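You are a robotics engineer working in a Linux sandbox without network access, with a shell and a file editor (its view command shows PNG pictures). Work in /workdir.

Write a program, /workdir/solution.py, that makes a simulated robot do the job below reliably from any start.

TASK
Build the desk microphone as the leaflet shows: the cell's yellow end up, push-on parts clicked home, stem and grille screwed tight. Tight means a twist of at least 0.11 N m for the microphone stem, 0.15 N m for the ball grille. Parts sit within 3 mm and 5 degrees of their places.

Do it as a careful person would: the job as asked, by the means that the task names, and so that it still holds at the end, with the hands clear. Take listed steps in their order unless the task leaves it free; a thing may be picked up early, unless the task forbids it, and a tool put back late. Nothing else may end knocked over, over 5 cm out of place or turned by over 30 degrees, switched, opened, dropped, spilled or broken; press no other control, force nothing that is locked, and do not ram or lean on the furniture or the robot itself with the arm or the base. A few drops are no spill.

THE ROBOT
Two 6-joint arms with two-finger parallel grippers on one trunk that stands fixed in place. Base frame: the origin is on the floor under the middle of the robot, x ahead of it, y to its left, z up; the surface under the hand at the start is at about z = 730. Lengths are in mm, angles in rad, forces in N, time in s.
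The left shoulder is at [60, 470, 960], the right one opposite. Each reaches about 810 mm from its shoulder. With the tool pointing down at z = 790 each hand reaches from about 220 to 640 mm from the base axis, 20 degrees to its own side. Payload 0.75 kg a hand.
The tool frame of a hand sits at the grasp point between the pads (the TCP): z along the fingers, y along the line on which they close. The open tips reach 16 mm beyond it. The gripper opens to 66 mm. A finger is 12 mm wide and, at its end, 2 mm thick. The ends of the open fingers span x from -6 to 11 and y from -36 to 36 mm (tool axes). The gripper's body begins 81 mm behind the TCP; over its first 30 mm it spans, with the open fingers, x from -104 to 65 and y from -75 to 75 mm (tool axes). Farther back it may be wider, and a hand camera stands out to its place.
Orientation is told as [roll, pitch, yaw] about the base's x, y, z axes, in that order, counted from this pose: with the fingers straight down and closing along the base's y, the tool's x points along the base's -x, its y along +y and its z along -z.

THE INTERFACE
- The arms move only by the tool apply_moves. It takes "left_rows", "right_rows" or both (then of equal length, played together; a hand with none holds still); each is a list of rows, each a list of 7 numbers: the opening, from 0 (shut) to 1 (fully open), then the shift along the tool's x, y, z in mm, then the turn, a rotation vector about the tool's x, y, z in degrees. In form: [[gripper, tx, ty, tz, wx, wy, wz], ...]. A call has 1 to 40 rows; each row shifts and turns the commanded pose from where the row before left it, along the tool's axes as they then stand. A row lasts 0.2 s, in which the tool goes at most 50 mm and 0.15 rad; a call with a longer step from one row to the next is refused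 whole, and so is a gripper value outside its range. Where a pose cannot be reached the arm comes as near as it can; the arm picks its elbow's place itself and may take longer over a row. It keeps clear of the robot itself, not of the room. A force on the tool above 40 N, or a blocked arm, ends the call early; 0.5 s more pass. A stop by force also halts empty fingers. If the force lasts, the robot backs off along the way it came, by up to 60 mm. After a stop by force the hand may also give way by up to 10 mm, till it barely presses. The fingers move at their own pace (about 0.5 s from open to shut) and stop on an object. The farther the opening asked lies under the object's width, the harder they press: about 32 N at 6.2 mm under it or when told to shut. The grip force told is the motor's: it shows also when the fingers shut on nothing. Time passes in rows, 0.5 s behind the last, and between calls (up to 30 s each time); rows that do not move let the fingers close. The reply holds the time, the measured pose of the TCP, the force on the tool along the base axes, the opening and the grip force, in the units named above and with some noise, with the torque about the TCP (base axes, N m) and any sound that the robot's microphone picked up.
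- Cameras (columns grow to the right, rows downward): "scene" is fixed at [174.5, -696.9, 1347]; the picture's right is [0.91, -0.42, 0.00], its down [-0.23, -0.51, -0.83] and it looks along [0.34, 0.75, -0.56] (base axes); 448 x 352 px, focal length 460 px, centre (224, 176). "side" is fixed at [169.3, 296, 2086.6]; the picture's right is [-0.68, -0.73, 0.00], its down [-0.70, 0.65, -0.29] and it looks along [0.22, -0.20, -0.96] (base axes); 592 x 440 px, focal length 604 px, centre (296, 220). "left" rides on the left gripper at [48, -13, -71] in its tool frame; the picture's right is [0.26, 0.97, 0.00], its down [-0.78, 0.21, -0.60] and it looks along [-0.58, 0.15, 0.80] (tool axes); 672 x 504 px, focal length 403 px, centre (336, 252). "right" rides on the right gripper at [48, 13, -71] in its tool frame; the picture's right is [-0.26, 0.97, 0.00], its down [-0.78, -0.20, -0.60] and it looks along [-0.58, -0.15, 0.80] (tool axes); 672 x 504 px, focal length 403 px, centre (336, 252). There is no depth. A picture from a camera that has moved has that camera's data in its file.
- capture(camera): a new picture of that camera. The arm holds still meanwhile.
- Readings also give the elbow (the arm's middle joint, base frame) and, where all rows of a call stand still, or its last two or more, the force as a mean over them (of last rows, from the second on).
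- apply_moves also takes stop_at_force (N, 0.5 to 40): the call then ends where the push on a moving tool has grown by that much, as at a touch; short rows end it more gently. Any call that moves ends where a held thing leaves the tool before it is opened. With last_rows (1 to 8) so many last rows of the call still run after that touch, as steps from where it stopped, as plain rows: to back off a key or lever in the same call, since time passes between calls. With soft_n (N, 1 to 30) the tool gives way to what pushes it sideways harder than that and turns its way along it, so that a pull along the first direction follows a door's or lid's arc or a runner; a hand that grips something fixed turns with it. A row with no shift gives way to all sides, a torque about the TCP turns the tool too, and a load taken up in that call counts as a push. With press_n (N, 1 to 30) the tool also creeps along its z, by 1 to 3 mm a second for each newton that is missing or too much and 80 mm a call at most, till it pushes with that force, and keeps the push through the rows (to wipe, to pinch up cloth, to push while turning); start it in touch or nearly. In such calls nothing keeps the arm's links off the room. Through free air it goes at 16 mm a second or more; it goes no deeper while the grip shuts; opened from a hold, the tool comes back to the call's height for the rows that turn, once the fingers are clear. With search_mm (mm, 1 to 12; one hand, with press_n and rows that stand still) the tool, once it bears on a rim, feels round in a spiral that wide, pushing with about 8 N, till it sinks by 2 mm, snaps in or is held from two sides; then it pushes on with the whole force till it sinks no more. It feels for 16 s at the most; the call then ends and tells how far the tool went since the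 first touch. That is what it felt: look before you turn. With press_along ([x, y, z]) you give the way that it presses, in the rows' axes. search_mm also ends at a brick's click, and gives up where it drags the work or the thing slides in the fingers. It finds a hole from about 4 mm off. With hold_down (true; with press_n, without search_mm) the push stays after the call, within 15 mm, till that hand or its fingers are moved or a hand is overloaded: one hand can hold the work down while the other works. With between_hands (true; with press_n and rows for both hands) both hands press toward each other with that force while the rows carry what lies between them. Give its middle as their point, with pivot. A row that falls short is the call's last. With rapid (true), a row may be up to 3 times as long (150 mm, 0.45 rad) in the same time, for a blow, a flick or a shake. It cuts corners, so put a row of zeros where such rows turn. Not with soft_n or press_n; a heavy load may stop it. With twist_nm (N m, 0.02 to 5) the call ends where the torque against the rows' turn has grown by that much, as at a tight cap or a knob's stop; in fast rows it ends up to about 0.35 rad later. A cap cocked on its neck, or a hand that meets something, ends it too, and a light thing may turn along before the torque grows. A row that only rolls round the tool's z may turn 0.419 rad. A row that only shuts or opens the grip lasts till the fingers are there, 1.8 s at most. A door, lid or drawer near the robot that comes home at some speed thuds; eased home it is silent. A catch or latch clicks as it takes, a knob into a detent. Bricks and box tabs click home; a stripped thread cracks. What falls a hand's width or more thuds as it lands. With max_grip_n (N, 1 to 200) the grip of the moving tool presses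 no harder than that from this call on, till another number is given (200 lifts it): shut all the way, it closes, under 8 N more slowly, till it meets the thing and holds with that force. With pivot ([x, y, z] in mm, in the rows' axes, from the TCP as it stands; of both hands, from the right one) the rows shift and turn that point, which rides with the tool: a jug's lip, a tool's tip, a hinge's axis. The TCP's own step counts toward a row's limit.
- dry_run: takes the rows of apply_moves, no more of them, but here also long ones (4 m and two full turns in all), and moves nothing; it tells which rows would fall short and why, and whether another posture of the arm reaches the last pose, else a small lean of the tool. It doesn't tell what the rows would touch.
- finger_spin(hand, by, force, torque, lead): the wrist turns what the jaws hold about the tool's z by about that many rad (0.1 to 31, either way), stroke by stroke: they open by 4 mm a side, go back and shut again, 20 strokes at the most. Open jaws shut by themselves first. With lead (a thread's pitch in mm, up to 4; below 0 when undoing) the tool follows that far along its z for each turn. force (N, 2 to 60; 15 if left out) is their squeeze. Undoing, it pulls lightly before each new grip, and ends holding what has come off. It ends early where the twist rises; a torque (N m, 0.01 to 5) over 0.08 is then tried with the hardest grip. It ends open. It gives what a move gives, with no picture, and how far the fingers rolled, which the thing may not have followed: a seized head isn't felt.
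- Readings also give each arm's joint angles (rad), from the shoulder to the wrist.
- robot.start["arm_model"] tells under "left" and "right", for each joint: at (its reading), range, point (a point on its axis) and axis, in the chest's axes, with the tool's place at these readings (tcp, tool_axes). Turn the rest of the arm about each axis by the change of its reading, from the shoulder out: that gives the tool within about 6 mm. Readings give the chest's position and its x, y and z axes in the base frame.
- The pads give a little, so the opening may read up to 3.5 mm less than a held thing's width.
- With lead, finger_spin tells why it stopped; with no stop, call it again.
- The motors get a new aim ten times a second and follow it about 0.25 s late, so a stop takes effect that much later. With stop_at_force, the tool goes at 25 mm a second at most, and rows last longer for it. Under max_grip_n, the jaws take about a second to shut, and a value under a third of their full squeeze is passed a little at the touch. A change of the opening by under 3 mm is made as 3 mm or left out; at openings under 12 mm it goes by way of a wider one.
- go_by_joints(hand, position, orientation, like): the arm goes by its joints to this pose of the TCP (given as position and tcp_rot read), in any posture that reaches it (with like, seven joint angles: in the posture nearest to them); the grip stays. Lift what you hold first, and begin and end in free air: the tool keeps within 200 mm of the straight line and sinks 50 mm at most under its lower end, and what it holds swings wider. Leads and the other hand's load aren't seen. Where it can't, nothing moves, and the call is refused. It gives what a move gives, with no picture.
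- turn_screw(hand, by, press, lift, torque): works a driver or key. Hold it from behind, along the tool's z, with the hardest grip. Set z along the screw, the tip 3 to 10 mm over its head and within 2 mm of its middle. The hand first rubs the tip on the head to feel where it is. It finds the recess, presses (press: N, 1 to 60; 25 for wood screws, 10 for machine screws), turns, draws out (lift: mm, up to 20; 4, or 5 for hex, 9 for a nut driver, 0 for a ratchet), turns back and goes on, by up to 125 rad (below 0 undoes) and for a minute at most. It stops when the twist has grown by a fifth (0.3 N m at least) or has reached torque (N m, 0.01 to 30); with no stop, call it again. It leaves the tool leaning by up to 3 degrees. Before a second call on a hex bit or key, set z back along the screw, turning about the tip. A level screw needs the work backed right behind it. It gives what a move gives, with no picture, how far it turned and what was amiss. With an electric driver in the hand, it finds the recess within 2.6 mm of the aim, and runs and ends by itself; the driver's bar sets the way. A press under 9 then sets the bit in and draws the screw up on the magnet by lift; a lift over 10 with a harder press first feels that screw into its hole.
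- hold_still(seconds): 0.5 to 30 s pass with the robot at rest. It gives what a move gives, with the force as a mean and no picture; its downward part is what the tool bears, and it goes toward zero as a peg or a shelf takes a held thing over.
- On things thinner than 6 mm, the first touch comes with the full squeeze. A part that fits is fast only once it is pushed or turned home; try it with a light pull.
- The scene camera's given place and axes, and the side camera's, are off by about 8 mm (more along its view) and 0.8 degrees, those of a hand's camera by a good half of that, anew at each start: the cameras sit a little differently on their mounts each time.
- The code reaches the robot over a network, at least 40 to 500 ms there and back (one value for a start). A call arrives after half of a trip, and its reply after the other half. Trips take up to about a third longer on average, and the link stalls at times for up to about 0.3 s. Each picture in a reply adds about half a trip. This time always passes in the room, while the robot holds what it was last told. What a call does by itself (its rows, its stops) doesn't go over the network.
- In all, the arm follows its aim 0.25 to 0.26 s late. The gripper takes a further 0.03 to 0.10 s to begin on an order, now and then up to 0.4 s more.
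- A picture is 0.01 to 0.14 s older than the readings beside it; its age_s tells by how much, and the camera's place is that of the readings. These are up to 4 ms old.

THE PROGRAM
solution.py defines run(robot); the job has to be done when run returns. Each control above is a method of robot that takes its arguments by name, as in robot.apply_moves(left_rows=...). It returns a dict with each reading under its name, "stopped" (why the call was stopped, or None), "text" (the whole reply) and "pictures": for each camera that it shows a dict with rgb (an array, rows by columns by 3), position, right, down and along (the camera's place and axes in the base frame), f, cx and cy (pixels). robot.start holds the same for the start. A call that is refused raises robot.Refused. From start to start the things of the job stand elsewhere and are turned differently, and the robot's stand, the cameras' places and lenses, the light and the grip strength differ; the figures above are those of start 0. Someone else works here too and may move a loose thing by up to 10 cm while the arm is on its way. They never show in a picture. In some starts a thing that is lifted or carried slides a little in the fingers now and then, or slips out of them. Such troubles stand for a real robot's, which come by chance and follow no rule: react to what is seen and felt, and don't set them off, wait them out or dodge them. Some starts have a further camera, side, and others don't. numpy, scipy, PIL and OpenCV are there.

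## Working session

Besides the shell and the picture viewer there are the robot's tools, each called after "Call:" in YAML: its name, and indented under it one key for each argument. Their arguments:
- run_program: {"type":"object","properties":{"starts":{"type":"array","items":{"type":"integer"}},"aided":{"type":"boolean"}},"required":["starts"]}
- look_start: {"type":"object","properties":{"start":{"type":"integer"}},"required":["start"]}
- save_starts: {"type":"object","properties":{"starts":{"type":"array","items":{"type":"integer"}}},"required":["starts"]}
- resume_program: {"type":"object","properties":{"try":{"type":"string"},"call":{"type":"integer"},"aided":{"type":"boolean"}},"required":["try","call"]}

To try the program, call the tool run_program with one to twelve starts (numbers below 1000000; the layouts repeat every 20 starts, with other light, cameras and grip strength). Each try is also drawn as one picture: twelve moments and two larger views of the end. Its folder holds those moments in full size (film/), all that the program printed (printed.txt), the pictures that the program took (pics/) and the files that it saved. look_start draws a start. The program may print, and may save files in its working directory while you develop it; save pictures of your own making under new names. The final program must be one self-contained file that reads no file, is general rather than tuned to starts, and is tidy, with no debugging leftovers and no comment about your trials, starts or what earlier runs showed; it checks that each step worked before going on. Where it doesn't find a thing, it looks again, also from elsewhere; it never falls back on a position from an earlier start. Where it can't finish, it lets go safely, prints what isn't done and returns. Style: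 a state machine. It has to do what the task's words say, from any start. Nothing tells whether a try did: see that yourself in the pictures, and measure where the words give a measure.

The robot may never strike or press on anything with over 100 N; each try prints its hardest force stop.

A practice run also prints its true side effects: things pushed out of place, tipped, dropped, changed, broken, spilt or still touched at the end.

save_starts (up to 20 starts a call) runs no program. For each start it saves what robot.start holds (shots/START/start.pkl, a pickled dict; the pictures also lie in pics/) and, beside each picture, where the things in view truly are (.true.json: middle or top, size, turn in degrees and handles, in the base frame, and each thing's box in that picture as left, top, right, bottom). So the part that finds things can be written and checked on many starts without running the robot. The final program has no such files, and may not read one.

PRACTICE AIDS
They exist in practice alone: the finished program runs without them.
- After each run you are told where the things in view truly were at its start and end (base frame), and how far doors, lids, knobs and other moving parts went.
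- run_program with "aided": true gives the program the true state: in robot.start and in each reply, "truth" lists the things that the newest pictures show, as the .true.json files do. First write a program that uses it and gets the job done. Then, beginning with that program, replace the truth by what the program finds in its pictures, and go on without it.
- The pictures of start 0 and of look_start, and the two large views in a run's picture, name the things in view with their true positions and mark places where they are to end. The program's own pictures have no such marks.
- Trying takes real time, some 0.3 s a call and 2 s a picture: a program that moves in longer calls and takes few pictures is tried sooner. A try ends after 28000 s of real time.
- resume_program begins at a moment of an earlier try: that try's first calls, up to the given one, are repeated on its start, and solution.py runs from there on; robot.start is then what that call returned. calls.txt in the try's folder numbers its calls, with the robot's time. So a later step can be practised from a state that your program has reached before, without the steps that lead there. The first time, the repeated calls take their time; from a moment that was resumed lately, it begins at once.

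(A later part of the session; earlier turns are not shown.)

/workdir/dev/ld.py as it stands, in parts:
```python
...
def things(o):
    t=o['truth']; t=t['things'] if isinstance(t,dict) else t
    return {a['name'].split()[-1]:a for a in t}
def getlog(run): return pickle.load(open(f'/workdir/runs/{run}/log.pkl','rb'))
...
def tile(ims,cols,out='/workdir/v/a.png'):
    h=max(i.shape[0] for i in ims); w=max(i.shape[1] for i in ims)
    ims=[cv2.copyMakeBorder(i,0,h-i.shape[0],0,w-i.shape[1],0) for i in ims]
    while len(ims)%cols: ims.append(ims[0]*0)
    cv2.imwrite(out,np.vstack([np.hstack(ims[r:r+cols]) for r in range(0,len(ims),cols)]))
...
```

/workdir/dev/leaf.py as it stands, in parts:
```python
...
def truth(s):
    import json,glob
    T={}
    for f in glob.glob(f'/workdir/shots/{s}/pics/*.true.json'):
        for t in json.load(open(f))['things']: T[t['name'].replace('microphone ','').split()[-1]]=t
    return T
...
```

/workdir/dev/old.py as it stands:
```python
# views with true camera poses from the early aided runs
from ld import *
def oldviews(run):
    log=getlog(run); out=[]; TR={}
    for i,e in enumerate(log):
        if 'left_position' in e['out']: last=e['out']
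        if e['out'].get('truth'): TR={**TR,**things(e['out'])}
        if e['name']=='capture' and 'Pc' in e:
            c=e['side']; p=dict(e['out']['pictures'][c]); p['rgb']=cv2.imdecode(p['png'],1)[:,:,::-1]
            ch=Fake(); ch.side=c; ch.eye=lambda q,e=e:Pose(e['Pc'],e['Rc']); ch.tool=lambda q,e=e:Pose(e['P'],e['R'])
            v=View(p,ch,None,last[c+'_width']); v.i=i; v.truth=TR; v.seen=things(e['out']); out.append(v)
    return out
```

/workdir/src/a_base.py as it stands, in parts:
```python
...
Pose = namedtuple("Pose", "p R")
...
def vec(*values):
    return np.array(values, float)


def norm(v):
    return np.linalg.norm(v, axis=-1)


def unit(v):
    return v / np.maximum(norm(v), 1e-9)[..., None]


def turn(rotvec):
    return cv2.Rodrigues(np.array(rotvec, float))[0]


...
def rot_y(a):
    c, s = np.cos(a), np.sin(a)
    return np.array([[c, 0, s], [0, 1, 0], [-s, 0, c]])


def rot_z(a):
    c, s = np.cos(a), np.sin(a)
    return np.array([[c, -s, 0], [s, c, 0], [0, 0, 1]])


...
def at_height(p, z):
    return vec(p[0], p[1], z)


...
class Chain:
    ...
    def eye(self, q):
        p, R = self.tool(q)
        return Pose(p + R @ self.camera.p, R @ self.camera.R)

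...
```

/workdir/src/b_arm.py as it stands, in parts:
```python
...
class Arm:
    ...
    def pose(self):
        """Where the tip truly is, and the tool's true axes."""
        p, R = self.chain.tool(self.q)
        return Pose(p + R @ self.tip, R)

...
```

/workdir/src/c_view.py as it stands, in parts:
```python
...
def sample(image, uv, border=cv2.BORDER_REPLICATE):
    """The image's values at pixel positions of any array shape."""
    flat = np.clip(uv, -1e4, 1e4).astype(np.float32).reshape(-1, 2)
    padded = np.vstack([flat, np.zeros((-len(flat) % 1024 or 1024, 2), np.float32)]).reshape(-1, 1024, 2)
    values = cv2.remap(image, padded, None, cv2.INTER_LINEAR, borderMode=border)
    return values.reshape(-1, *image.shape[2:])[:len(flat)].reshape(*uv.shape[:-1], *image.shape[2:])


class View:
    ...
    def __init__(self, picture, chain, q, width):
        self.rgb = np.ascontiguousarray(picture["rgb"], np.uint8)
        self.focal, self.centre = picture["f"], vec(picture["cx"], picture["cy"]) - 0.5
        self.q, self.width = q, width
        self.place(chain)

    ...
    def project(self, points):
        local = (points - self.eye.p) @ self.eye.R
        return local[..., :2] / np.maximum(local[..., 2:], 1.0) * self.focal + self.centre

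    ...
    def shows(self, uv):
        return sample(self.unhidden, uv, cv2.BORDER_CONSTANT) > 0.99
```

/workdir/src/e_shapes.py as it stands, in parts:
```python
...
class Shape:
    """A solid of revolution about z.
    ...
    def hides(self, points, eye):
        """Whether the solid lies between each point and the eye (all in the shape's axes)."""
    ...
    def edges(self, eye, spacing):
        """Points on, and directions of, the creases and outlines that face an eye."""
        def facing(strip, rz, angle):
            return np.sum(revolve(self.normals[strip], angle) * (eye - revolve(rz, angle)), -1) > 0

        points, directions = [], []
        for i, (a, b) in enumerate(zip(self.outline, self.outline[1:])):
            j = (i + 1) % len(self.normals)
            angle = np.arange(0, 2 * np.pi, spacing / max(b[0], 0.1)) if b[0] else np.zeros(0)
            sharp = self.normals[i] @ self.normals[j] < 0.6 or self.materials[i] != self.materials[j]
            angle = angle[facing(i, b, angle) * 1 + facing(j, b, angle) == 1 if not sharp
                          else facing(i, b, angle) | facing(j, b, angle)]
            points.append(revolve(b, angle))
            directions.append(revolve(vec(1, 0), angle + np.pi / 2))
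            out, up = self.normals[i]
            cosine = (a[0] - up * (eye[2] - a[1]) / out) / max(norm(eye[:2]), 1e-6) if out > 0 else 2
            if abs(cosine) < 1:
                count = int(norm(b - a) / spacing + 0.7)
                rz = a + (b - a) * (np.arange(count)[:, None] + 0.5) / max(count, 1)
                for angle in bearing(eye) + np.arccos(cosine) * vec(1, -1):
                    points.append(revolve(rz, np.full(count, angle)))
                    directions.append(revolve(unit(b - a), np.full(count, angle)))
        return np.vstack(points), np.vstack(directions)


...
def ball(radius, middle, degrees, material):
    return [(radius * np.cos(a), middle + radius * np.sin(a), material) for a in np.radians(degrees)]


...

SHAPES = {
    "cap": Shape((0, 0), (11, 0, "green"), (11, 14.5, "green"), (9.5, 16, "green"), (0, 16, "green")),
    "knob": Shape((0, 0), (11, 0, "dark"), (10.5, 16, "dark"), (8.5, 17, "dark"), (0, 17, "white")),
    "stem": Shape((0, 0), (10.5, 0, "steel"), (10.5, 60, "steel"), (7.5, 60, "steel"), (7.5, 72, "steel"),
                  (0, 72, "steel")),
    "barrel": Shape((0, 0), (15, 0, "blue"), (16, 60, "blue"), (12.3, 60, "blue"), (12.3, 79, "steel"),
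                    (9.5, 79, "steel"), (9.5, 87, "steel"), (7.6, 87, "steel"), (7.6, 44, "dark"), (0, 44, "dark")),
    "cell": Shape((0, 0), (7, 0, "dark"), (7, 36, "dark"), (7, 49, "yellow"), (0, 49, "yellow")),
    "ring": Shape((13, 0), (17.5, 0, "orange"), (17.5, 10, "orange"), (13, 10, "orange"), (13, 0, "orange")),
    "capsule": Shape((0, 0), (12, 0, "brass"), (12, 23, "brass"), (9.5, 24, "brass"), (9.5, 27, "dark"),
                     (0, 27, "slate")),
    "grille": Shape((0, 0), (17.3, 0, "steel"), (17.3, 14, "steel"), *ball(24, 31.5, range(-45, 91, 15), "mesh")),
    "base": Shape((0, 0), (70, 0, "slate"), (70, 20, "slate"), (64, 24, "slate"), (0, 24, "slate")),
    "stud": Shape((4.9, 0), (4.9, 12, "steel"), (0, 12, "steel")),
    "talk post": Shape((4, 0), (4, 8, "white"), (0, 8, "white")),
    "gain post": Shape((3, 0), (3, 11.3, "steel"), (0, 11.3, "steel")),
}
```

```bash
cd /workdir; python - <<'EOF'
import re
s=open('src/c_view.py').read()
s+='''
    def edge_field(self, blur):
        """Each pixel's edge direction (as a doubled angle), scaled to 1 on the ridge of an edge."""
        if blur not in self.fields:
            smooth = cv2.GaussianBlur(np.sqrt(self.rgb + np.float32(20)), (0, 0), blur)
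            gx, gy = (cv2.Sobel(smooth, -1, d, 1 - d, ksize=1) * blur for d in (1, 0))
            xx, yy, xy = (gx * gx).sum(-1), (gy * gy).sum(-1), (gx * gy).sum(-1)
            ridge = cv2.dilate(xx + yy, np.ones((int(4 * blur) | 1,) * 2)) + FAINT_EDGE ** 2
            self.fields[blur] = np.dstack([(xx - yy) / ridge, 2 * xy / ridge])
        return self.fields[blur]


FAINT_EDGE = 0.25
'''
s=s.replace("self.q, self.width = q, width","self.q, self.width, self.fields = q, width, {}")
open('src/c_view.py','w').write(s)
EOF
cat > src/f_things.py <<'EOF'


# ------------------------------------------------------------------ things

POSTS = {"stud": vec(22, 0, 24), "talk post": vec(-24, -28, 24), "gain post": vec(-24, 28, 24)}


class Thing:
    """A part at a pose: the middle of its bottom, and its axes with z toward its top."""

    def __init__(self, name, pose):
        self.name, self.shape, self.pose = name, SHAPES[name], pose

    def point(self, height):
        return self.pose.p + self.pose.R[:, 2] * height

    @property
    def middle(self):
        return self.point(self.shape.height / 2)

    @property
    def pieces(self):
        p, R = self.pose
        posts = POSTS.items() if self.name == "base" else ()
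        return [self] + [Thing(name, Pose(p + R @ place, R)) for name, place in posts]

    def move(self, pivot, motion):
        """Shifts by motion[:3] and turns by motion[3:] about the pivot."""
        R = turn(motion[3:])
        self.pose = Pose(pivot + motion[:3] + R @ (self.pose.p - pivot), R @ self.pose.R)


def pieces_of(things):
    return [piece for thing in things for piece in thing.pieces]


def in_sight(points, view, things):
    """Which points the view shows, with these things and the fingers in the way."""
    seen = view.shows(view.project(points))
    for piece in pieces_of(things):
        p, R = piece.pose
        seen[seen] = ~piece.shape.hides((points[seen] - p) @ R, (view.eye.p - p) @ R)
    return seen


def edges_in_sight(things, view, others):
    """Points on the things' visible edges, and the edges' normals in the picture (doubled angle)."""
    points, directions = [], []
    for piece in pieces_of(things):
        p, R = piece.pose
        spacing = norm(view.eye.p - piece.middle) / view.focal * np.clip(piece.shape.radius / 3, 2, 8)
        local = piece.shape.edges((view.eye.p - p) @ R, spacing)
        points.append(p + local[0] @ R.T)
        directions.append(local[1] @ R.T)
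    points, directions = np.vstack(points), np.vstack(directions)
    seen = in_sight(points, view, [*things, *others])
    du, dv = unit(view.project(points[seen] + directions[seen]) - view.project(points[seen])).T
    return points[seen], np.c_[dv * dv - du * du, -2 * du * dv]


def align(things, views, freedom, others=(), blurs=(4, 2, 1)):
    """Moves the things as one till their edges meet those in the pictures.

    freedom: rows of likely motions (shift and turn about the first thing's
    middle).  Returns how well the edges are met (0 to 1) and how many are seen.
    """
    random, pivot = np.random.default_rng(0), things[0].middle
    best, spread, met, count = np.zeros(len(freedom)), np.eye(len(freedom)), 0.0, 0
    starts = [thing.pose for thing in things]
    for blur in blurs:
        edges = [(view, *edges_in_sight(things, view, others)) for view in views]
        edges = [edge for edge in edges if len(edge[1])]
        count = sum(len(points) for _, points, _ in edges)
        if count < 10:
            return 0.0, count
        motion = best @ freedom
        edges = [(view, (points - pivot - motion[:3]) @ turn(motion[3:]), normals) for view, points, normals in edges]
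        for _ in range(5):
            trials = np.vstack([best, random.multivariate_normal(best, spread, 50 * len(best))])
            motions = trials @ freedom
            turns = Rotation.from_rotvec(motions[:, 3:]).as_matrix().transpose(0, 2, 1)
            support = 0
            for view, points, normals in edges:
                field = sample(view.edge_field(blur), view.project(points @ turns + (pivot + motions[:, :3])[:, None]))
                support = support + np.einsum("tnc,nc->t", field, normals)
            order = np.argsort(0.5 * norm(trials) ** 2 - support * min(0.5, 100 / count))[:8 * len(best)]
            best, met = trials[order[0]], support[order[0]] / count
            spread = (trials[order] - best).T @ (trials[order] - best) / len(order)
        spread = spread * 4 + np.eye(len(best)) * 0.002
        for thing, start in zip(things, starts):
            thing.pose = start
            thing.move(pivot, best @ freedom)
    return met, count
EOF
cat > dev/ov.py <<'EOF'
from old import *
def tpose(t,name):
    c=np.array(t['centre'],float); h=SHAPES[name].height
    if name=='base': return Pose(at_height(c,740),rot_z(np.radians(t['yaw']+90)))
    if t['tilt']>60: R=rot_z(np.radians(t['yaw']))@rot_y(np.pi/2)
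    else: R=np.eye(3)
    return Pose(c-R[:,2]*h/2,R)
def overlay(v,things,others=(),size=220,out=440,rot=True,centre=None):
    c=v.project(things[0].middle if centre is None else centre); k=out/size
    M=np.array([[k,0,out/2-k*c[0]],[0,k,out/2-k*c[1]]])
    im=cv2.warpAffine(v.rgb[:,:,::-1],M,(out,out),flags=cv2.INTER_CUBIC); im=(255*(im/255.)**0.7).astype(np.uint8)
    for p in v.project(edges_in_sight(things,v,others)[0]):
        q=M@np.r_[p,1]; cv2.circle(im,tuple((q*16).round().astype(int).tolist()),14,(0,0,255),-1,cv2.LINE_AA,4)
    return np.ascontiguousarray(im[::-1,::-1]) if rot else im
def label(im,t): cv2.putText(im,t,(3,14),0,0.5,(0,255,255)); return im
EOF
cat > dev/t.py <<'EOF'
from ov import *
vs={v.i:v for v in oldviews('023_start11')}
ims=[]
for i,n,sz in ((38,'cap',160),(74,'knob',160),(140,'stem',220),(244,'barrel',300),(300,'cell',200),(362,'ring',200),(418,'capsule',180),(472,'capsule',130),(488,'grille',240),(22,'base',420),(209,'barrel',330),(512,'grille',220)):
    v=vs[i]; t=Thing(n,tpose(v.truth[n],n)); p0=t.middle; t0=time.time()
    fr=np.diag([1.5,1.5,1,.02,.02,.03])
    if n not in('base',) and v.truth[n]['tilt']<60: fr=fr[:5]
    if i==209:
        best=[]
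        for a in range(0,360,15):
            R=rot_z(np.radians(a))@rot_y(np.pi/2); u=Thing(n,Pose(p0-R[:,2]*43.5,R)); best.append((align([u],[v],np.diag([2,2,0,0,0,.15])[[0,1,5]])[0],a,u))
        t=max(best)[2]; print(max(best)[1],v.truth[n])
    m=align([t],[v],fr); print(i,n,m,t.middle-p0,np.degrees(t.pose.R[:2,2]),time.time()-t0)
    ims.append(overlay(v,[t],size=sz))
tile(ims,4)
EOF
cd dev; python t.py
```

```text
38 cap (np.float64(0.6979588007173867), 65) [-0.31 -0.19 -0.3 ] [-0.36 -0.13] 0.10268855094909668
74 knob (np.float64(0.43963375684539424), 142) [ 0.2  -0.73 -0.46] [-0.07  0.12] 0.10525941848754883
140 stem (np.float64(0.3781464717621421), 248) [-0.61  0.72 -0.07] [ 1.35 -1.16] 0.12769126892089844
244 barrel (np.float64(0.4566275140928282), 351) [-0.25 -0.04  0.67] [-0.56 -0.48] 0.1543896198272705
300 cell (np.float64(0.7940532796258014), 243) [ 0.06  0.17 -1.33] [-0.49 -0.17] 0.12464666366577148
362 ring (np.float64(0.7379965046066891), 185) [-0.28 -0.02 -0.24] [-0.58  0.15] 0.12367773056030273
418 capsule (np.float64(0.3334994796416985), 188) [-0.54  0.72  0.77] [-2.11 -0.15] 0.12169337272644043
472 capsule (np.float64(0.2795921901682815), 104) [ 0.16 -1.23  0.75] [ 0.18 -0.41] 0.10703229904174805
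488 grille (np.float64(0.3123501810809286), 72) [-0.63  0.99 -0.75] [0.15 0.6 ] 0.1050567626953125
22 base (np.float64(0.5690591206170074), 200) [-0.49 -1.16 -1.36] [3.22 1.33] 0.1335904598236084
210 {'name': 'microphone barrel', 'centre': [424.0, 295.0, 756.0], 'size': [32.0, 32.0, 87.0], 'yaw': -40.0, 'tilt': 90, 'foot_top_z': [734.0, 778.0]}
209 barrel (np.float64(0.4521962056471778), 182) [-0.04 -0.52 -1.19] [-36.19 -44.42] 0.7514457702636719
512 grille (np.float64(0.2608852022994341), 91) [0.78 1.57 0.28] [1.45 2.34] 0.11112499237060547
```

View /workdir/v/a.png

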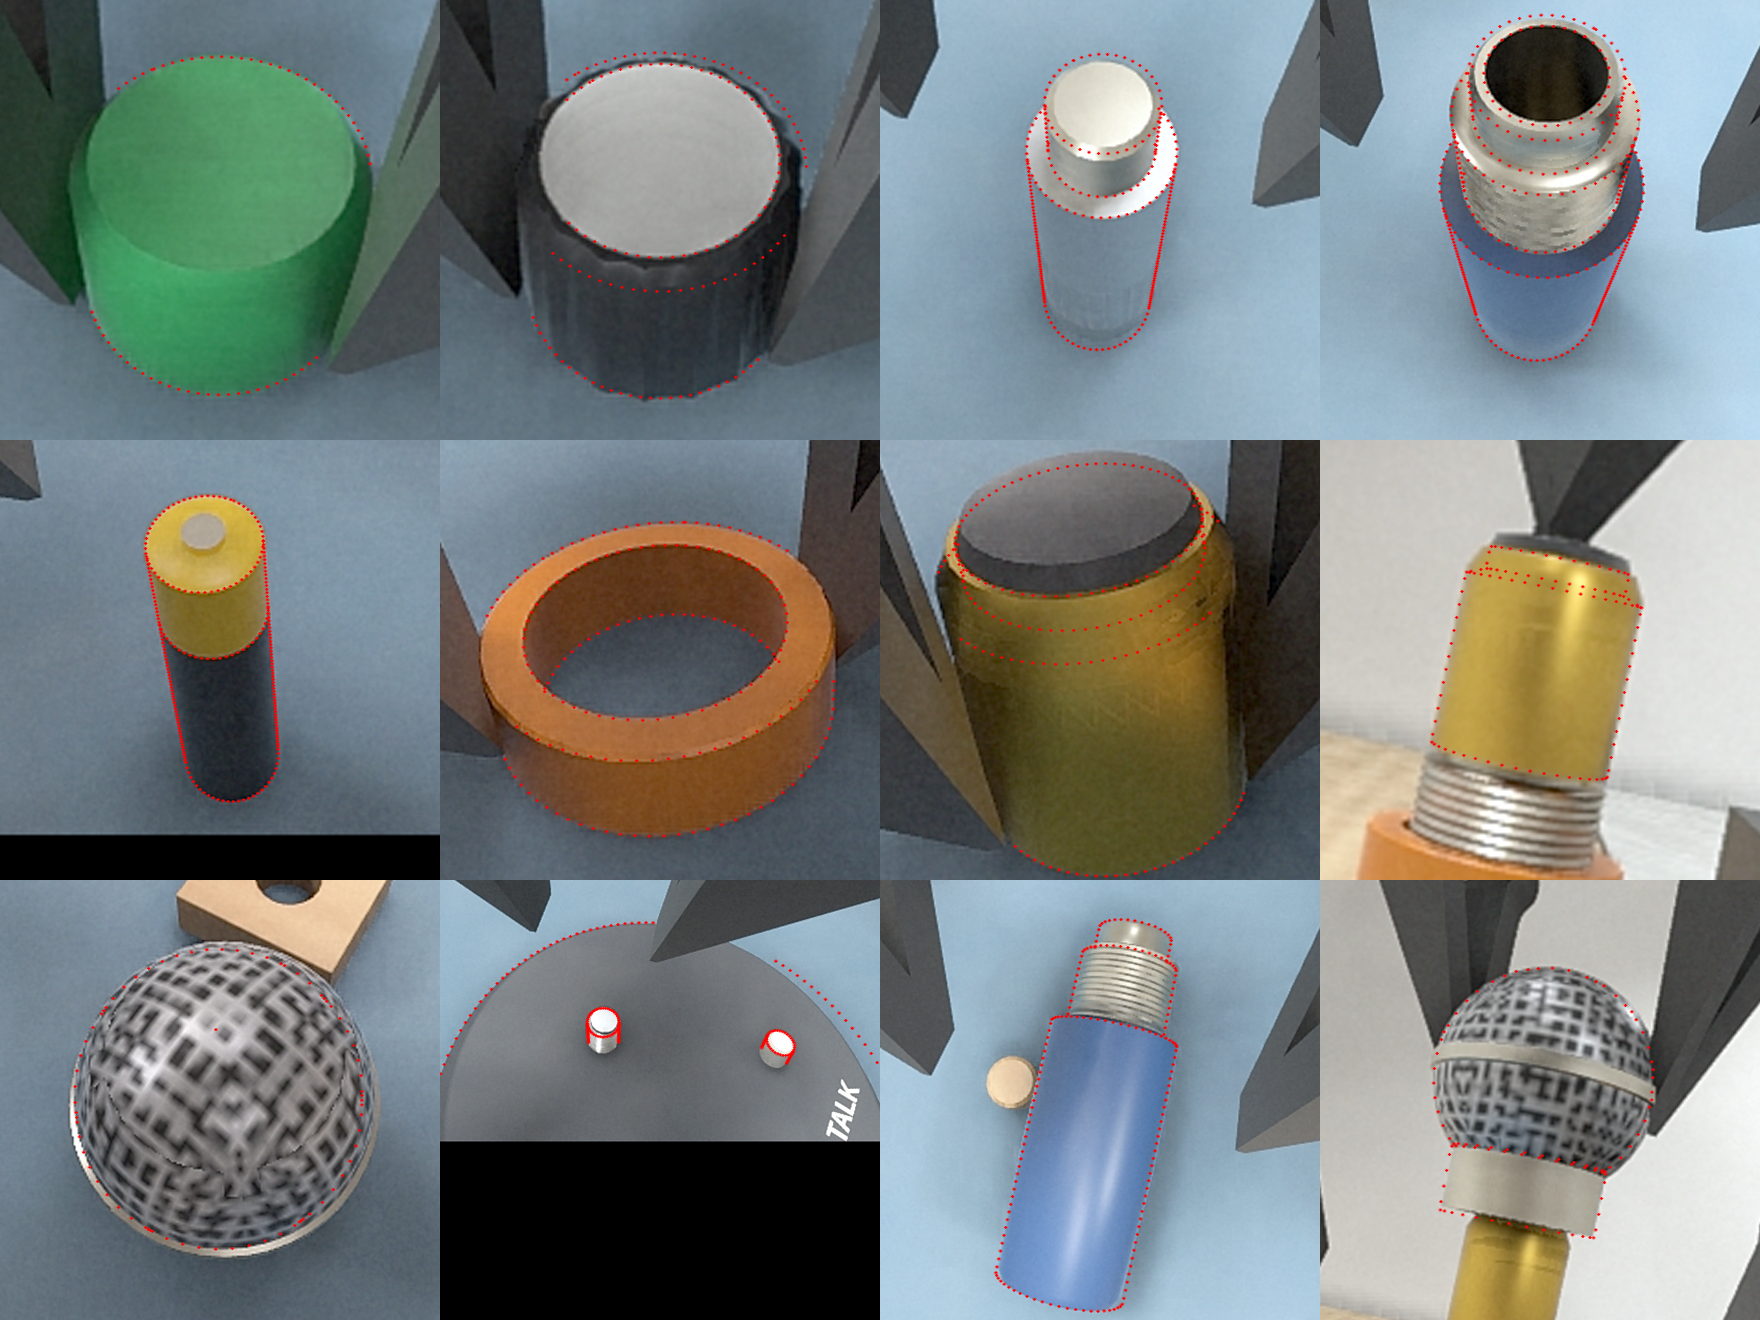

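```bash
cd /workdir; cat > dev/t.py <<'EOF'
from ov import *
vs=oldviews('004_start11')
print(len(vs))
if not vs:
    log=getlog('004_start11'); print([(e['name'],list(e)) for e in log[:12]])
ims=[]
for v in vs:
    im=cv2.resize(v.rgb[::-1,::-1,::-1],None,fx=0.33,fy=0.33,interpolation=cv2.INTER_AREA); cv2.putText(im,str(v.i),(3,14),0,0.5,(0,255,255)); ims.append(im)
if ims: tile(ims,8)
EOF
cd dev; python t.py; cat x_geo.py; cat leaf.py | head -40
```

```text
29
def run(robot):
    r,L,R=setup(robot,11)
    try: main(r,L,R)
    finally: r.save()
def main(r,L,R):
    T=things(r.last); c=lambda n:np.array(T[n]['centre'])
    L.go([300,330,1020],D()); R.go([300,-330,1020],D())
    def up(A): A.go(A.aim[0]*[1,1,0]+[0,0,900])
    for n,yaws in (('knob',(0,)),('cap',(0,)),('stem',(-90,-45,0,45)),('barrel',(-90,-45,0,45,90))):
        for y in yaws:
            try: look(L,c(n),150 if n in('stem','barrel') else 130,y,tag=n)
            except AssertionError as e: print(e)
        up(L)
    for y in (-60,-15): look(L,c('base')+[0,0,5],200,y,-10,tag='base')
    for t in ([400,30,765],[400,-30,765],[450,0,765]): look(L,t,130,-45,-20,tag='post')
    up(L); L.go([300,330,1020],D())
    for n in ('capsule','ring','cell','grille'):
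        for pt in (0,-25):
            look(R,c(n),165 if n in ('cell','grille') else 135,0,pt,tag=n)
        up(R)
    for y in (60,15): look(R,c('base')+[0,0,5],200,y,-10,tag='base')
    for t in ([400,30,765],[400,-30,765],[450,0,765]): look(R,t,130,45,-20,tag='post')
    up(R)
    for p in ([380,-100,860],[350,-150,830],[400,-50,850],[400,-50,830],[300,-300,880]):
        R.go(p,D(),fine=0.4)
import sys; sys.path.insert(0,'/workdir/dev')
from kin import *
np.set_printoptions(suppress=True,linewidth=200)
def load(run,cams=('left','right')):
    log=pickle.load(open(f'/workdir/runs/{run}/log.pkl','rb')); out=[]
    for i,e in enumerate(log):
        if 'left_position' in e['out']: last=e['out']
        for c,p in e['out'].get('pictures',{}).items():
            if c in cams:
                d=dict(p); d['bgr']=cv2.imdecode(p['png'],1); d['rgb']=d['bgr'][:,:,::-1]; d['cam']=c; d['i']=i; d['o']=last; d['e']=e; d['run']=run
                d['Rc']=np.array([p['right'],p['down'],p['along']]).T; d['pc']=np.array(p['position'])
                out.append(d)
    return out
S=2.0; M=10  # texture: px per mm, margin
def K(f=402.8): return np.array([[f,0,335.5],[0,f,251.5],[0,0,1.]])
A=np.array([[S,0,M*S],[0,S,M*S],[0,0,1.]])   # leaflet mm (u right, v down) -> texture px
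SZ=(int((420+2*M)*S),int((297+2*M)*S))
def Hof(r,t): R=mat(r); return K()@np.c_[R[:,0],R[:,1],t]@np.linalg.inv(A)
def fmask(ps):
    mx=np.percentile(np.array([p['bgr'].max(2) for p in ps if p['o'][p['cam']+'_width']>60]),92,axis=0)
    return cv2.dilate((mx<95).astype(np.uint8),np.ones((9,9),np.uint8))
def warp(p,r,t,img=None):
    H=Hof(r,t); fl=cv2.WARP_INVERSE_MAP|cv2.INTER_CUBIC
    w=cv2.warpPerspective(p['bgr'] if img is None else img,H,SZ,flags=fl)
    m=cv2.warpPerspective(1-p['fm'],H,SZ,flags=cv2.WARP_INVERSE_MAP|cv2.INTER_NEAREST)
    return w,m
def ng(w,m):
    g=cv2.cvtColor(w,cv2.COLOR_BGR2GRAY).astype(np.float32)
    mm=m.copy(); mm[:30]=0; mm[-30:]=0; mm[:,:30]=0; mm[:,-30:]=0
    return g/np.percentile(g[mm>0],80) if mm.sum()>100 else g
def track(p,tex,pts,r,t,rad=10,hw=14):
    w,m=warp(p,r,t); g=ng(w,m); ids=[];uv=[]; H=Hof(r,t)
    for k,(x,y) in enumerate(pts):
        a=hw+rad
        if x<a or y<a or x>=SZ[0]-a or y>=SZ[1]-a or m[y-hw-2:y+hw+3,x-hw-2:x+hw+3].min()==0: continue
        c=cv2.matchTemplate(g[y-a:y+a+1,x-a:x+a+1],tex[y-hw:y+hw+1,x-hw:x+hw+1],cv2.TM_CCOEFF_NORMED)
        _,v,_,(i,j)=cv2.minMaxLoc(c)
        if v<0.85 or min(i,j)==0 or max(i,j)==2*rad: continue
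        gx=(c[j,i+1]-c[j,i-1])/2; gy=(c[j+1,i]-c[j-1,i])/2
        Hs=np.array([[c[j,i+1]+c[j,i-1]-2*v,(c[j+1,i+1]+c[j-1,i-1]-c[j+1,i-1]-c[j-1,i+1])/4],[0,c[j+1,i]+c[j-1,i]-2*v]]); Hs[1,0]=Hs[0,1]
```

```bash
cd /workdir; sed -i 's/self.normals\[i\] @ self.normals\[j\] < 0.6/self.normals[i] @ self.normals[j] < 0.75/' src/e_shapes.py; cat > dev/tune.py <<'EOF'
from ov import *
M={
'cap':(lambda a:[(0,0),(a[0],0,'green'),(11,a[1],'green'),(a[2],16,'green'),(0,16,'green')],[11,13,9]),
'knob':(lambda a:[(0,0),(a[0],0,'dark'),(a[1],a[2],'dark'),(a[3],a[4],'dark'),(a[5],17,'dark'),(0,17,'white')],[11,10.3,14,9.2,16.5,8.4]),
'stem':(lambda a:[(0,0),(a[0],0,'steel'),(a[0],a[1],'steel'),(a[2],a[1],'steel'),(a[2],a[3],'steel'),(a[4],72,'steel'),(0,72,'steel')],[10.5,60,7.5,71,6.5]),
'barrel':(lambda a:[(0,0),(a[0],0,'blue'),(a[9],a[10],'blue'),(16,a[1],'blue'),(a[2],a[1],'blue'),(a[2],a[3],'steel'),(a[4],a[5],'steel'),(a[6],a[5],'steel'),(a[6],a[7],'steel'),(a[8],87,'steel'),(a[11],87,'steel'),(a[11],44,'dark'),(0,44,'dark')],[14,60,12.3,77.5,11.3,79,9.5,86,8.7,15.3,10,7.4]),
'cell':(lambda a:[(0,0),(a[0],0,'dark'),(a[0],a[1],'dark'),(a[0],a[2],'yellow'),(a[3],a[2],'yellow'),(a[3],50,'steel'),(0,50,'steel')],[7,36,48.5,2.6]),
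'ring':(lambda a:[(a[0],0),(a[1],0,'orange'),(a[1],a[2],'orange'),(a[0],a[2],'orange'),(a[0],0,'orange')],[13,17.4,10]),
'capsule':(lambda a:[(0,0),(a[0],0,'brass'),(a[0],a[1],'brass'),(a[2],a[3],'brass'),(a[4],a[3],'brass'),(a[4],a[5],'dark'),(0,a[5],'slate')],[12,22,10.5,25,9.5,27]),
'grille':(lambda a:[(0,0),(a[0],0,'steel'),(a[0],a[1],'steel'),*ball(a[2],a[3],(-35,-20,-4),'mesh'),(a[4],a[5],'steel'),(a[4],a[6],'steel'),*ball(a[2],a[3],range(6,91,14),'mesh')],[17.3,13,24,31.5,24.7,30,33.5]),
'base':(lambda a:[(0,0),(a[0],0,'slate'),(a[0],a[1],'slate'),(a[2],a[3],'slate'),(a[4],a[5],'slate'),(0,a[5],'slate')],[70,12,67,19,58,24]),
}
v23={v.i:v for v in oldviews('023_start11')}; v4=oldviews('004_start11')
extra=dict(cap=[28,38,40],knob=[64,74,76],stem=[105,115,117,129,140,150,152],barrel=[209,219,221,233,244,264,293,337,399,630,690],cell=[300,309,311,328],ring=[342,362,364,398,461,632],capsule=[407,418,420,472,481],grille=[488,497,499,512,690,716],base=[22,57,86,162,275,293])
for n in sys.argv[1:]:
    f,a=M[n]; a=np.array(a,float); a0=a.copy(); SHAPES[n]=Shape(*f(a))
    vs=[v for v in v4 if n in v.truth and norm(v.eye.p-v.truth[n]['centre'])<(330 if n=='base' else 230) and v.shows(v.project(np.array(v.truth[n]['centre'],float))[None])[0]]+[v23[i] for i in extra[n]]
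    ts=[]
    for v in vs:
        t=Thing(n,tpose(v.truth[n],n)); p0=t.middle
        if v.truth[n]['tilt']>60:
            best=[]
            for an in range(0,360,20):
                R=rot_z(np.radians(an))@rot_y(np.pi/2); u=Thing(n,Pose(p0-R[:,2]*t.shape.height/2,R)); best.append((align([u],[v],np.diag([2,2,0,0,0,.15])[[0,1,5]],blurs=(4,2))[0],an,u))
            t=max(best)[2]; t.pose=Pose(t.pose.p+p0-t.middle,t.pose.R)
        ts.append(t.pose)
    oth=lambda v:[Thing(k,tpose(v.truth[k],k)) for k in dict(barrel=['ring','capsule','grille'],ring=['barrel','capsule','grille'],base=['stem','barrel','cap','knob']).get(n,[]) if v.truth[k]['tilt']<30 and v.i>40]
    for it in range(5):
        T=[Thing(n,p) for p in ts]
        ms=[align([t],[v],np.diag([.7,.7,.7,.008,.008,.02]),oth(v),blurs=(2,1))[0] for t,v in zip(T,vs)]
        def score(a,blur):
            sh=Shape(*f(a)); s=[]
            for t,v in zip(T,vs):
                t.shape=sh; P,N=edges_in_sight([t],v,oth(v)); s.append(np.sum(sample(v.edge_field(blur),v.project(P))*N)/max(len(P),1))
            return np.mean(s)
        for k in range(len(a)):
            d=np.linspace(-1,1,7)*(0.9 if it<2 else 0.3)*(3 if n=='base' and k>0 else 1); sc=[score(a+np.eye(len(a))[k]*e,2 if it==0 else 1)-0.001*(a[k]+e-a0[k])**2/(9 if n=='base' else 1) for e in d]
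            a[k]+=d[np.argmax(sc)]
        SHAPES[n]=Shape(*f(a)); print(n,len(vs),round(np.mean(ms),3),a,flush=True)
    print(np.array([t.pose.p-p.p for t,p in zip(T,ts)]).mean(0))
    T=[Thing(n,t.pose) for t in T]
    sz=lambda t,v:max(t.shape.height,2*t.shape.radius)*1.45*403/norm(v.eye.p-t.middle)
    tile([label(overlay(v,[t],oth(v),size=sz(t,v),out=400),str(v.i)) for t,v in list(zip(T,vs))[::-1][:15]],5,f'/workdir/v/{n}.png')
EOF
cd dev; (OMP_NUM_THREADS=1 python tune.py cap knob stem cell ring capsule > /tmp/a.txt &  OMP_NUM_THREADS=1 python tune.py barrel grille base > /tmp/b.txt; wait); cat /tmp/a.txt /tmp/b.txt
```

```text
cap 4 0.555 [11.  13.   9.3]
cap 4 0.698 [11.  13.   9.3]
cap 4 0.698 [11.  13.   9.4]
cap 4 0.729 [11.  13.2  9.4]
cap 4 0.729 [11.  13.2  9.4]
[-0.11 -0.01  0.65]
knob 10 0.634 [11.  10.3 14.3  8.6 17.1  8.4]
knob 10 0.692 [11.  10.3 13.7  8.6 17.1  8.4]
knob 10 0.702 [11.  10.3 13.5  8.5 17.1  8.5]
knob 10 0.74 [11.  10.3 13.5  8.5 17.1  8.5]
knob 10 0.74 [11.  10.3 13.5  8.5 17.1  8.5]
[ 0.29 -0.28  0.14]
stem 13 0.489 [10.5 60.   7.5 70.7  6.5]
stem 13 0.483 [10.5 60.   7.5 70.7  6.2]
stem 13 0.495 [10.5 60.   7.5 70.5  6.2]
stem 13 0.496 [10.5 60.   7.5 70.5  6.2]
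stem 13 0.496 [10.5 60.   7.5 70.5  6.2]
[-0.03 -0.05  0.33]
cell 9 0.597 [ 7.  36.  48.5  1.7]
cell 9 0.615 [ 7.  36.  48.5  0.8]
cell 9 0.632 [ 7.  35.9 48.5  0.5]
cell 9 0.642 [ 7.  35.9 48.5  0.2]
cell 9 0.649 [ 7.  35.9 48.5 -0.1]
[ 0.42 -0.01 -0.27]
ring 8 0.677 [13.  17.4 10. ]
ring 8 0.677 [13.  17.4 10. ]
ring 8 0.677 [13.  17.4 10. ]
ring 8 0.677 [13.  17.4 10. ]
ring 8 0.677 [13.  17.4 10. ]
[ 0.27  0.18 -0.09]
capsule 9 0.397 [11.7 22.9  9.9 25.9  9.5 27. ]
capsule 9 0.437 [11.7 23.2  9.6 25.9  9.5 27. ]
capsule 9 0.479 [11.8 22.9  9.5 25.9  9.5 26.9]
capsule 9 0.489 [11.8 23.1  9.5 26.1  9.5 26.6]
capsule 9 0.545 [11.8 22.9  9.5 26.4  9.5 26.4]
[-0.37  0.34  1.04]
barrel 17 0.476 [13.7 60.  12.3 77.5 12.2 79.9  9.5 85.7  8.7 15.  10.   7.4]
barrel 17 0.511 [13.7 60.  12.3 77.8 12.2 79.9  9.5 86.   8.7 15.  10.3  7.4]
barrel 17 0.512 [13.7 60.  12.4 77.7 12.2 79.8  9.4 86.   8.7 15.  10.3  7.4]
barrel 17 0.522 [13.7 60.  12.4 77.6 12.3 79.7  9.4 86.1  8.7 15.  10.2  7.4]
barrel 17 0.525 [13.7 60.  12.4 77.6 12.4 79.7  9.4 86.1  8.7 15.  10.1  7.4]
[ 0.12 -0.04 -0.05]
grille 8 0.36 [17.  13.  24.9 31.8 24.7 30.  33.2]
grille 8 0.418 [17.  13.  24.9 31.8 24.7 30.  33.2]
grille 8 0.418 [17.  13.  24.9 31.8 24.7 30.  33.2]
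grille 8 0.418 [17.  13.  24.9 31.8 24.7 30.  33.2]
grille 8 0.418 [17.  13.  24.9 31.8 24.7 30.  33.2]
[0.22 0.16 0.27]
base 19 0.565 [70. 12. 67. 19. 58. 24.]
base 19 0.565 [70. 12. 67. 19. 58. 24.]
base 19 0.565 [70.  12.3 67.  19.  58.3 24. ]
base 19 0.572 [70.  12.6 67.  19.  58.9 24. ]
base 19 0.577 [70.  12.9 67.  19.  59.5 24. ]
[ 0.31 -0.34  0.35]
```

```bash
cd /workdir; cat > dev/t.py <<'EOF'
from ov import *
def g(n,idx):
    im=cv2.imread(f'/workdir/v/{n}.png'); return [im[400*(k//5):400*(k//5+1),400*(k%5):400*(k%5+1)] for k in idx]
tile(g('capsule',(1,2,6))+g('barrel',(1,4,5,6,7))+g('grille',(0,2,3,5))+g('base',(0,4,6,7,10))+g('knob',(0,2))+g('stem',(2,)),5)
EOF
cd dev; python t.py
```

```text
(no output)
```

View /workdir/v/a.png

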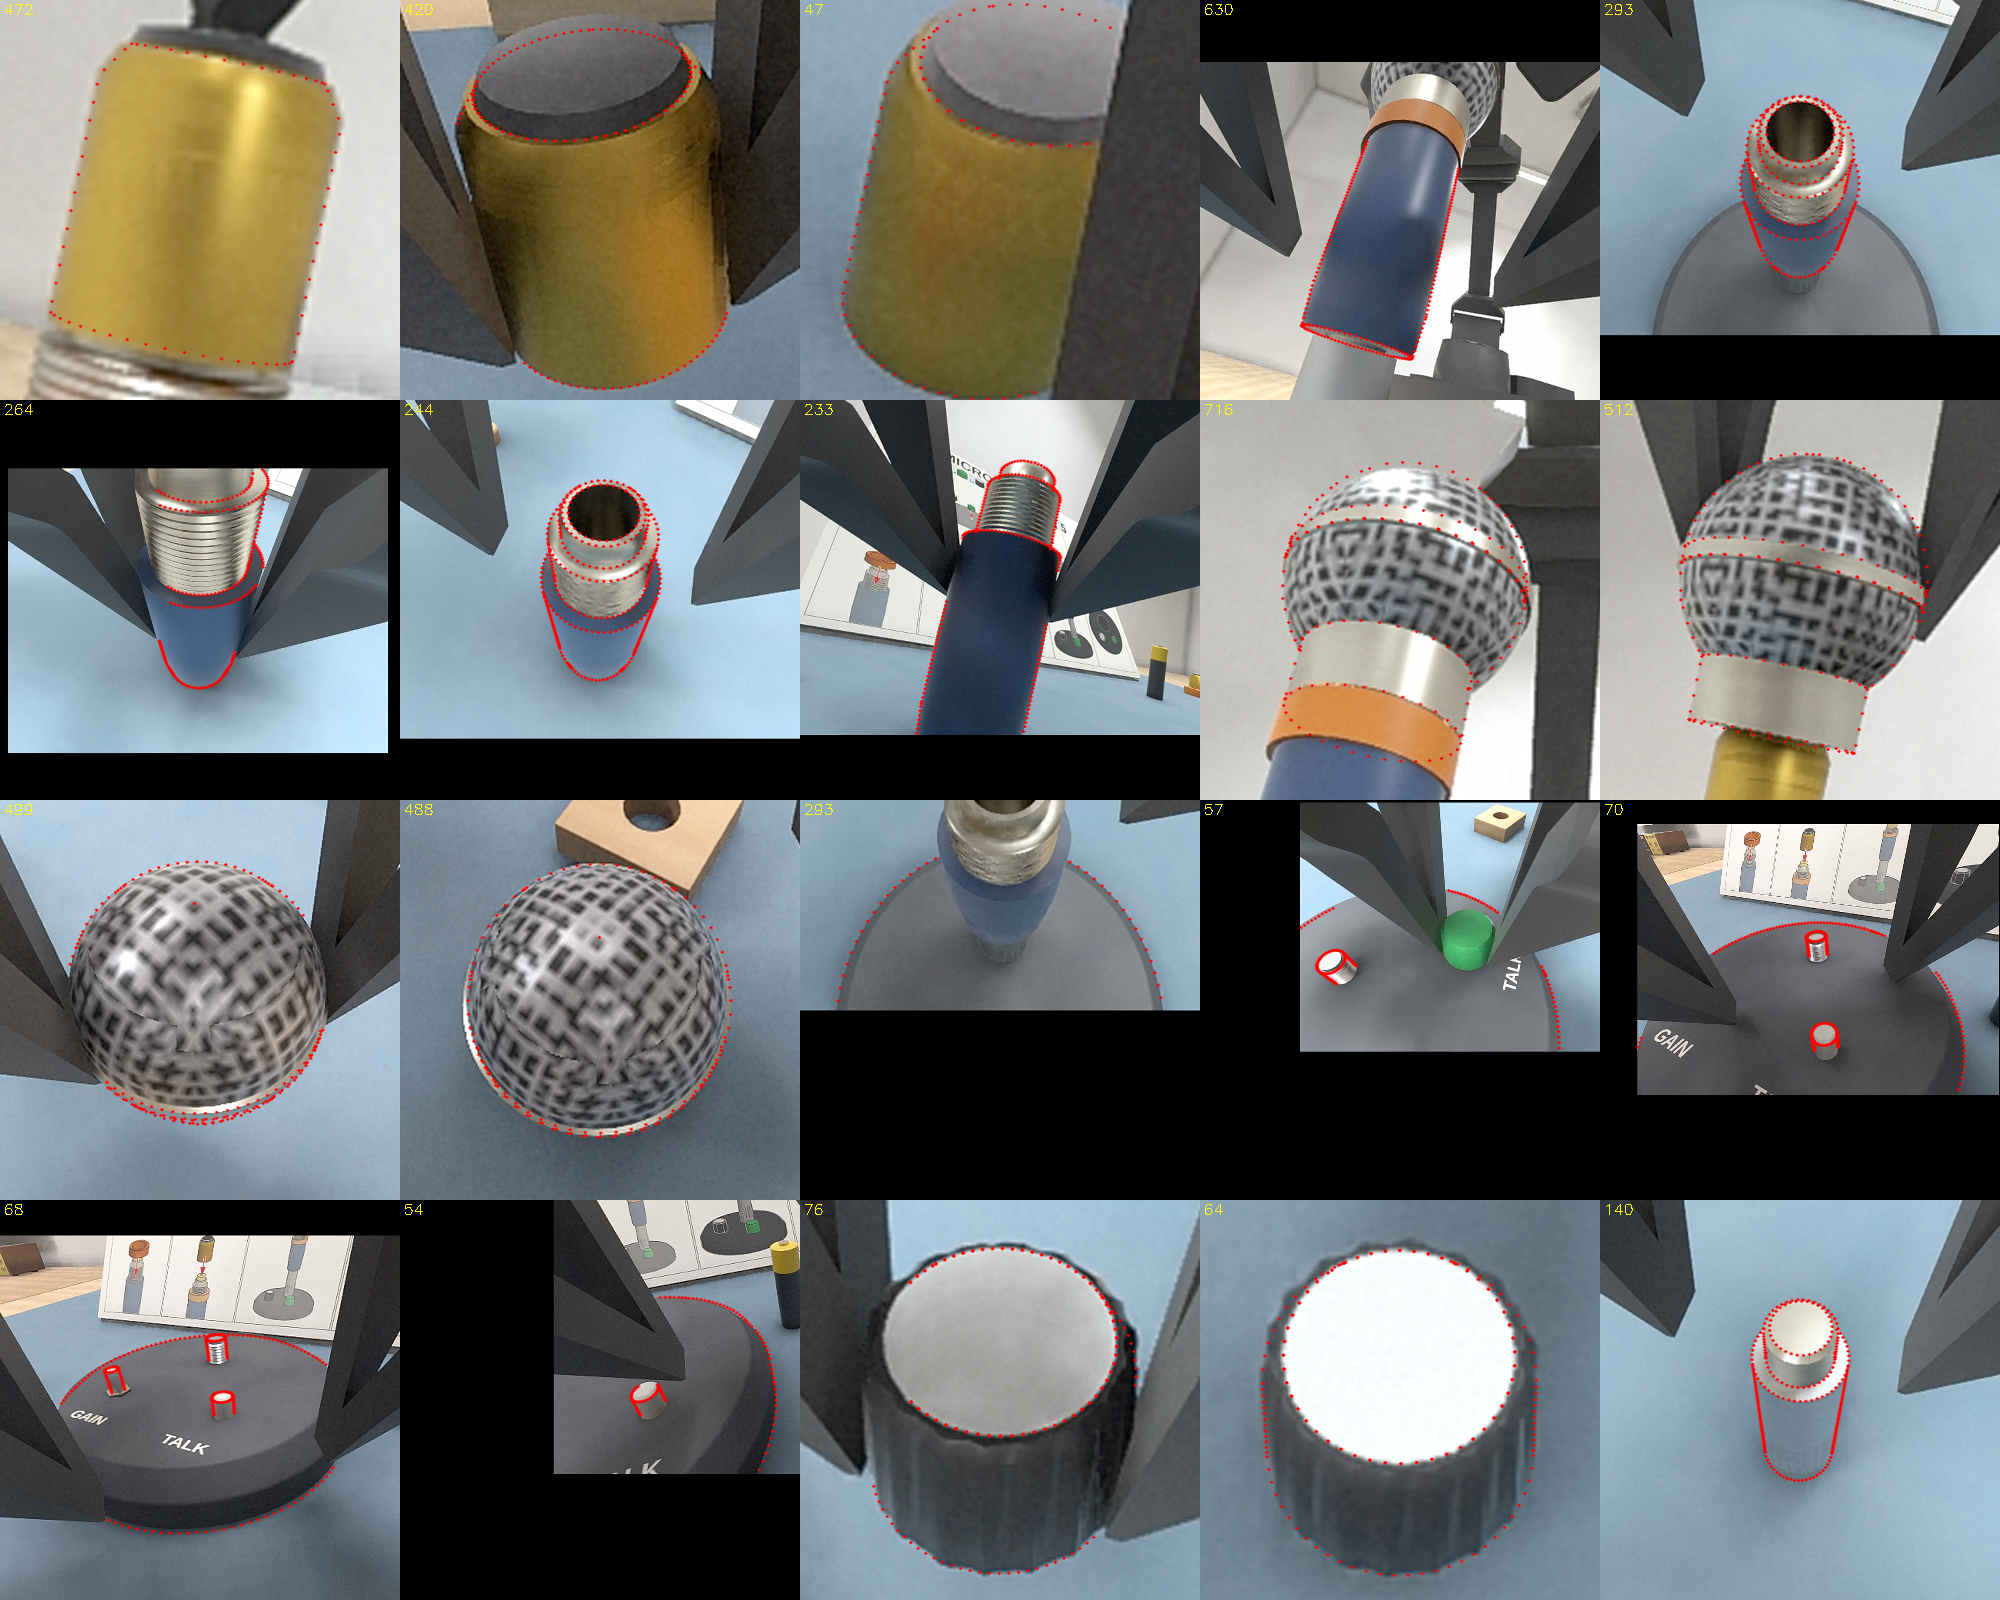

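```bash
cd /workdir; python - <<'EOF'
s=open('src/e_shapes.py').read()
i=s.index('SHAPES = {')
s=s[:i]+'''SHAPES = {
    "cap": Shape((0, 0), (11, 0, "green"), (11, 13.1, "green"), (9.4, 16, "green"), (0, 16, "green")),
    "knob": Shape((0, 0), (10.9, 0, "dark"), (10.3, 13.5, "dark"), (9.3, 16.5, "dark"), (8.5, 17, "dark"),
                  (0, 17, "white")),
    "stem": Shape((0, 0), (10.5, 0, "steel"), (10.5, 60, "steel"), (7.5, 60, "steel"), (7.5, 70.5, "steel"),
                  (6.2, 72, "steel"), (0, 72, "steel")),
    "barrel": Shape((0, 0), (13.7, 0, "blue"), (15, 10, "blue"), (16, 60, "blue"), (12.4, 60, "blue"),
                    (12.4, 79, "steel"), (11, 80, "steel"), (9.4, 80, "steel"), (9.4, 86.1, "steel"),
                    (8.7, 87, "steel"), (7.4, 87, "steel"), (7.4, 44, "dark"), (0, 44, "dark")),
    "cell": Shape((0, 0), (7, 0, "dark"), (7, 36, "dark"), (7, 48.5, "yellow"), (0, 48.5, "yellow")),
    "ring": Shape((13, 0), (17.4, 0, "orange"), (17.4, 10, "orange"), (13, 10, "orange"), (13, 0, "orange")),
    "capsule": Shape((0, 0), (11.9, 0, "brass"), (11.9, 22, "brass"), (10.3, 25, "brass"), (9.5, 25, "brass"),
                     (9.5, 27, "dark"), (0, 27, "slate")),
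    "grille": Shape((0, 0), (17.1, 0, "steel"), (17.1, 14, "steel"), *ball(24, 31.5, (-33, -18, -4), "mesh"),
                    (24.6, 30, "steel"), (24.6, 33, "steel"), *ball(24, 31.5, range(6, 91, 14), "mesh")),
    "base": Shape((0, 0), (70, 0, "slate"), (70, 13, "slate"), (67, 19, "slate"), (59.5, 24, "slate"),
                  (0, 24, "slate")),
    "stud": Shape((4.9, 0), (4.9, 11, "steel"), (4, 12, "steel"), (0, 12, "steel")),
    "talk post": Shape((4, 0), (4, 7.3, "white"), (3.3, 8, "white"), (0, 8, "white")),
    "gain post": Shape((3, 0), (3, 10.6, "steel"), (2.4, 11.3, "steel"), (0, 11.3, "steel")),
}
'''
open('src/e_shapes.py','w').write(s)
EOF
cat > dev/t.py <<'EOF'
from ov import *
vs={v.i:v for v in oldviews('023_start11')}; v4={v.i:v for v in oldviews('004_start11')}
ims=[]
for v,n,sz in ((vs[420],'capsule',170),(vs[472],'capsule',100),(vs[407],'capsule',110),(vs[488],'grille',200),(vs[499],'grille',270),(vs[512],'grille',170)):
    t=Thing(n,tpose(v.truth[n],n)); p0=t.middle
    m=align([t],[v],np.diag([1.5,1.5,1,.02,.02,.03])[:5]); print(v.i,n,m,t.middle-p0,np.degrees(t.pose.R[:2,2]))
    ims.append(overlay(v,[t],size=sz,out=400))
for v in (v4[68],v4[70],vs[22]):
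    t=Thing('base',tpose(v.truth['base'],'base')); p0=t.middle
    m=align([t],[v],np.diag([1.5,1.5,1,.002,.002,.03])); print(v.i,m,t.middle-p0)
    for k in t.pieces[1:]: ims.append(overlay(v,[t],size=70,out=400,centre=k.middle))
tile(ims,5)
EOF
cd dev; python t.py
```

```text
420 capsule (np.float64(0.4584852105941648), 209) [-2.47 -0.07  2.41] [2.22 0.57]
472 capsule (np.float64(0.3757488685509315), 99) [ 0.2  -0.31  0.76] [ 0.37 -0.16]
407 capsule (np.float64(0.5546600439303068), 211) [-0.33  0.11  1.28] [1.7  0.41]
488 grille (np.float64(0.381638188616633), 99) [-0.14  0.09  2.01] [-0.7  -0.57]
499 grille (np.float64(0.3563712516387305), 141) [0.42 0.22 0.79] [-0.31  0.76]
512 grille (np.float64(0.3895817304248019), 167) [0.76 1.13 0.77] [0.88 1.2 ]
68 (np.float64(0.3810198351688455), 323) [0.72 0.49 0.34]
70 (np.float64(0.4380164910664621), 381) [-0.39 -0.03  0.9 ]
22 (np.float64(0.5754828928035974), 262) [-0.04 -0.65  0.53]
```

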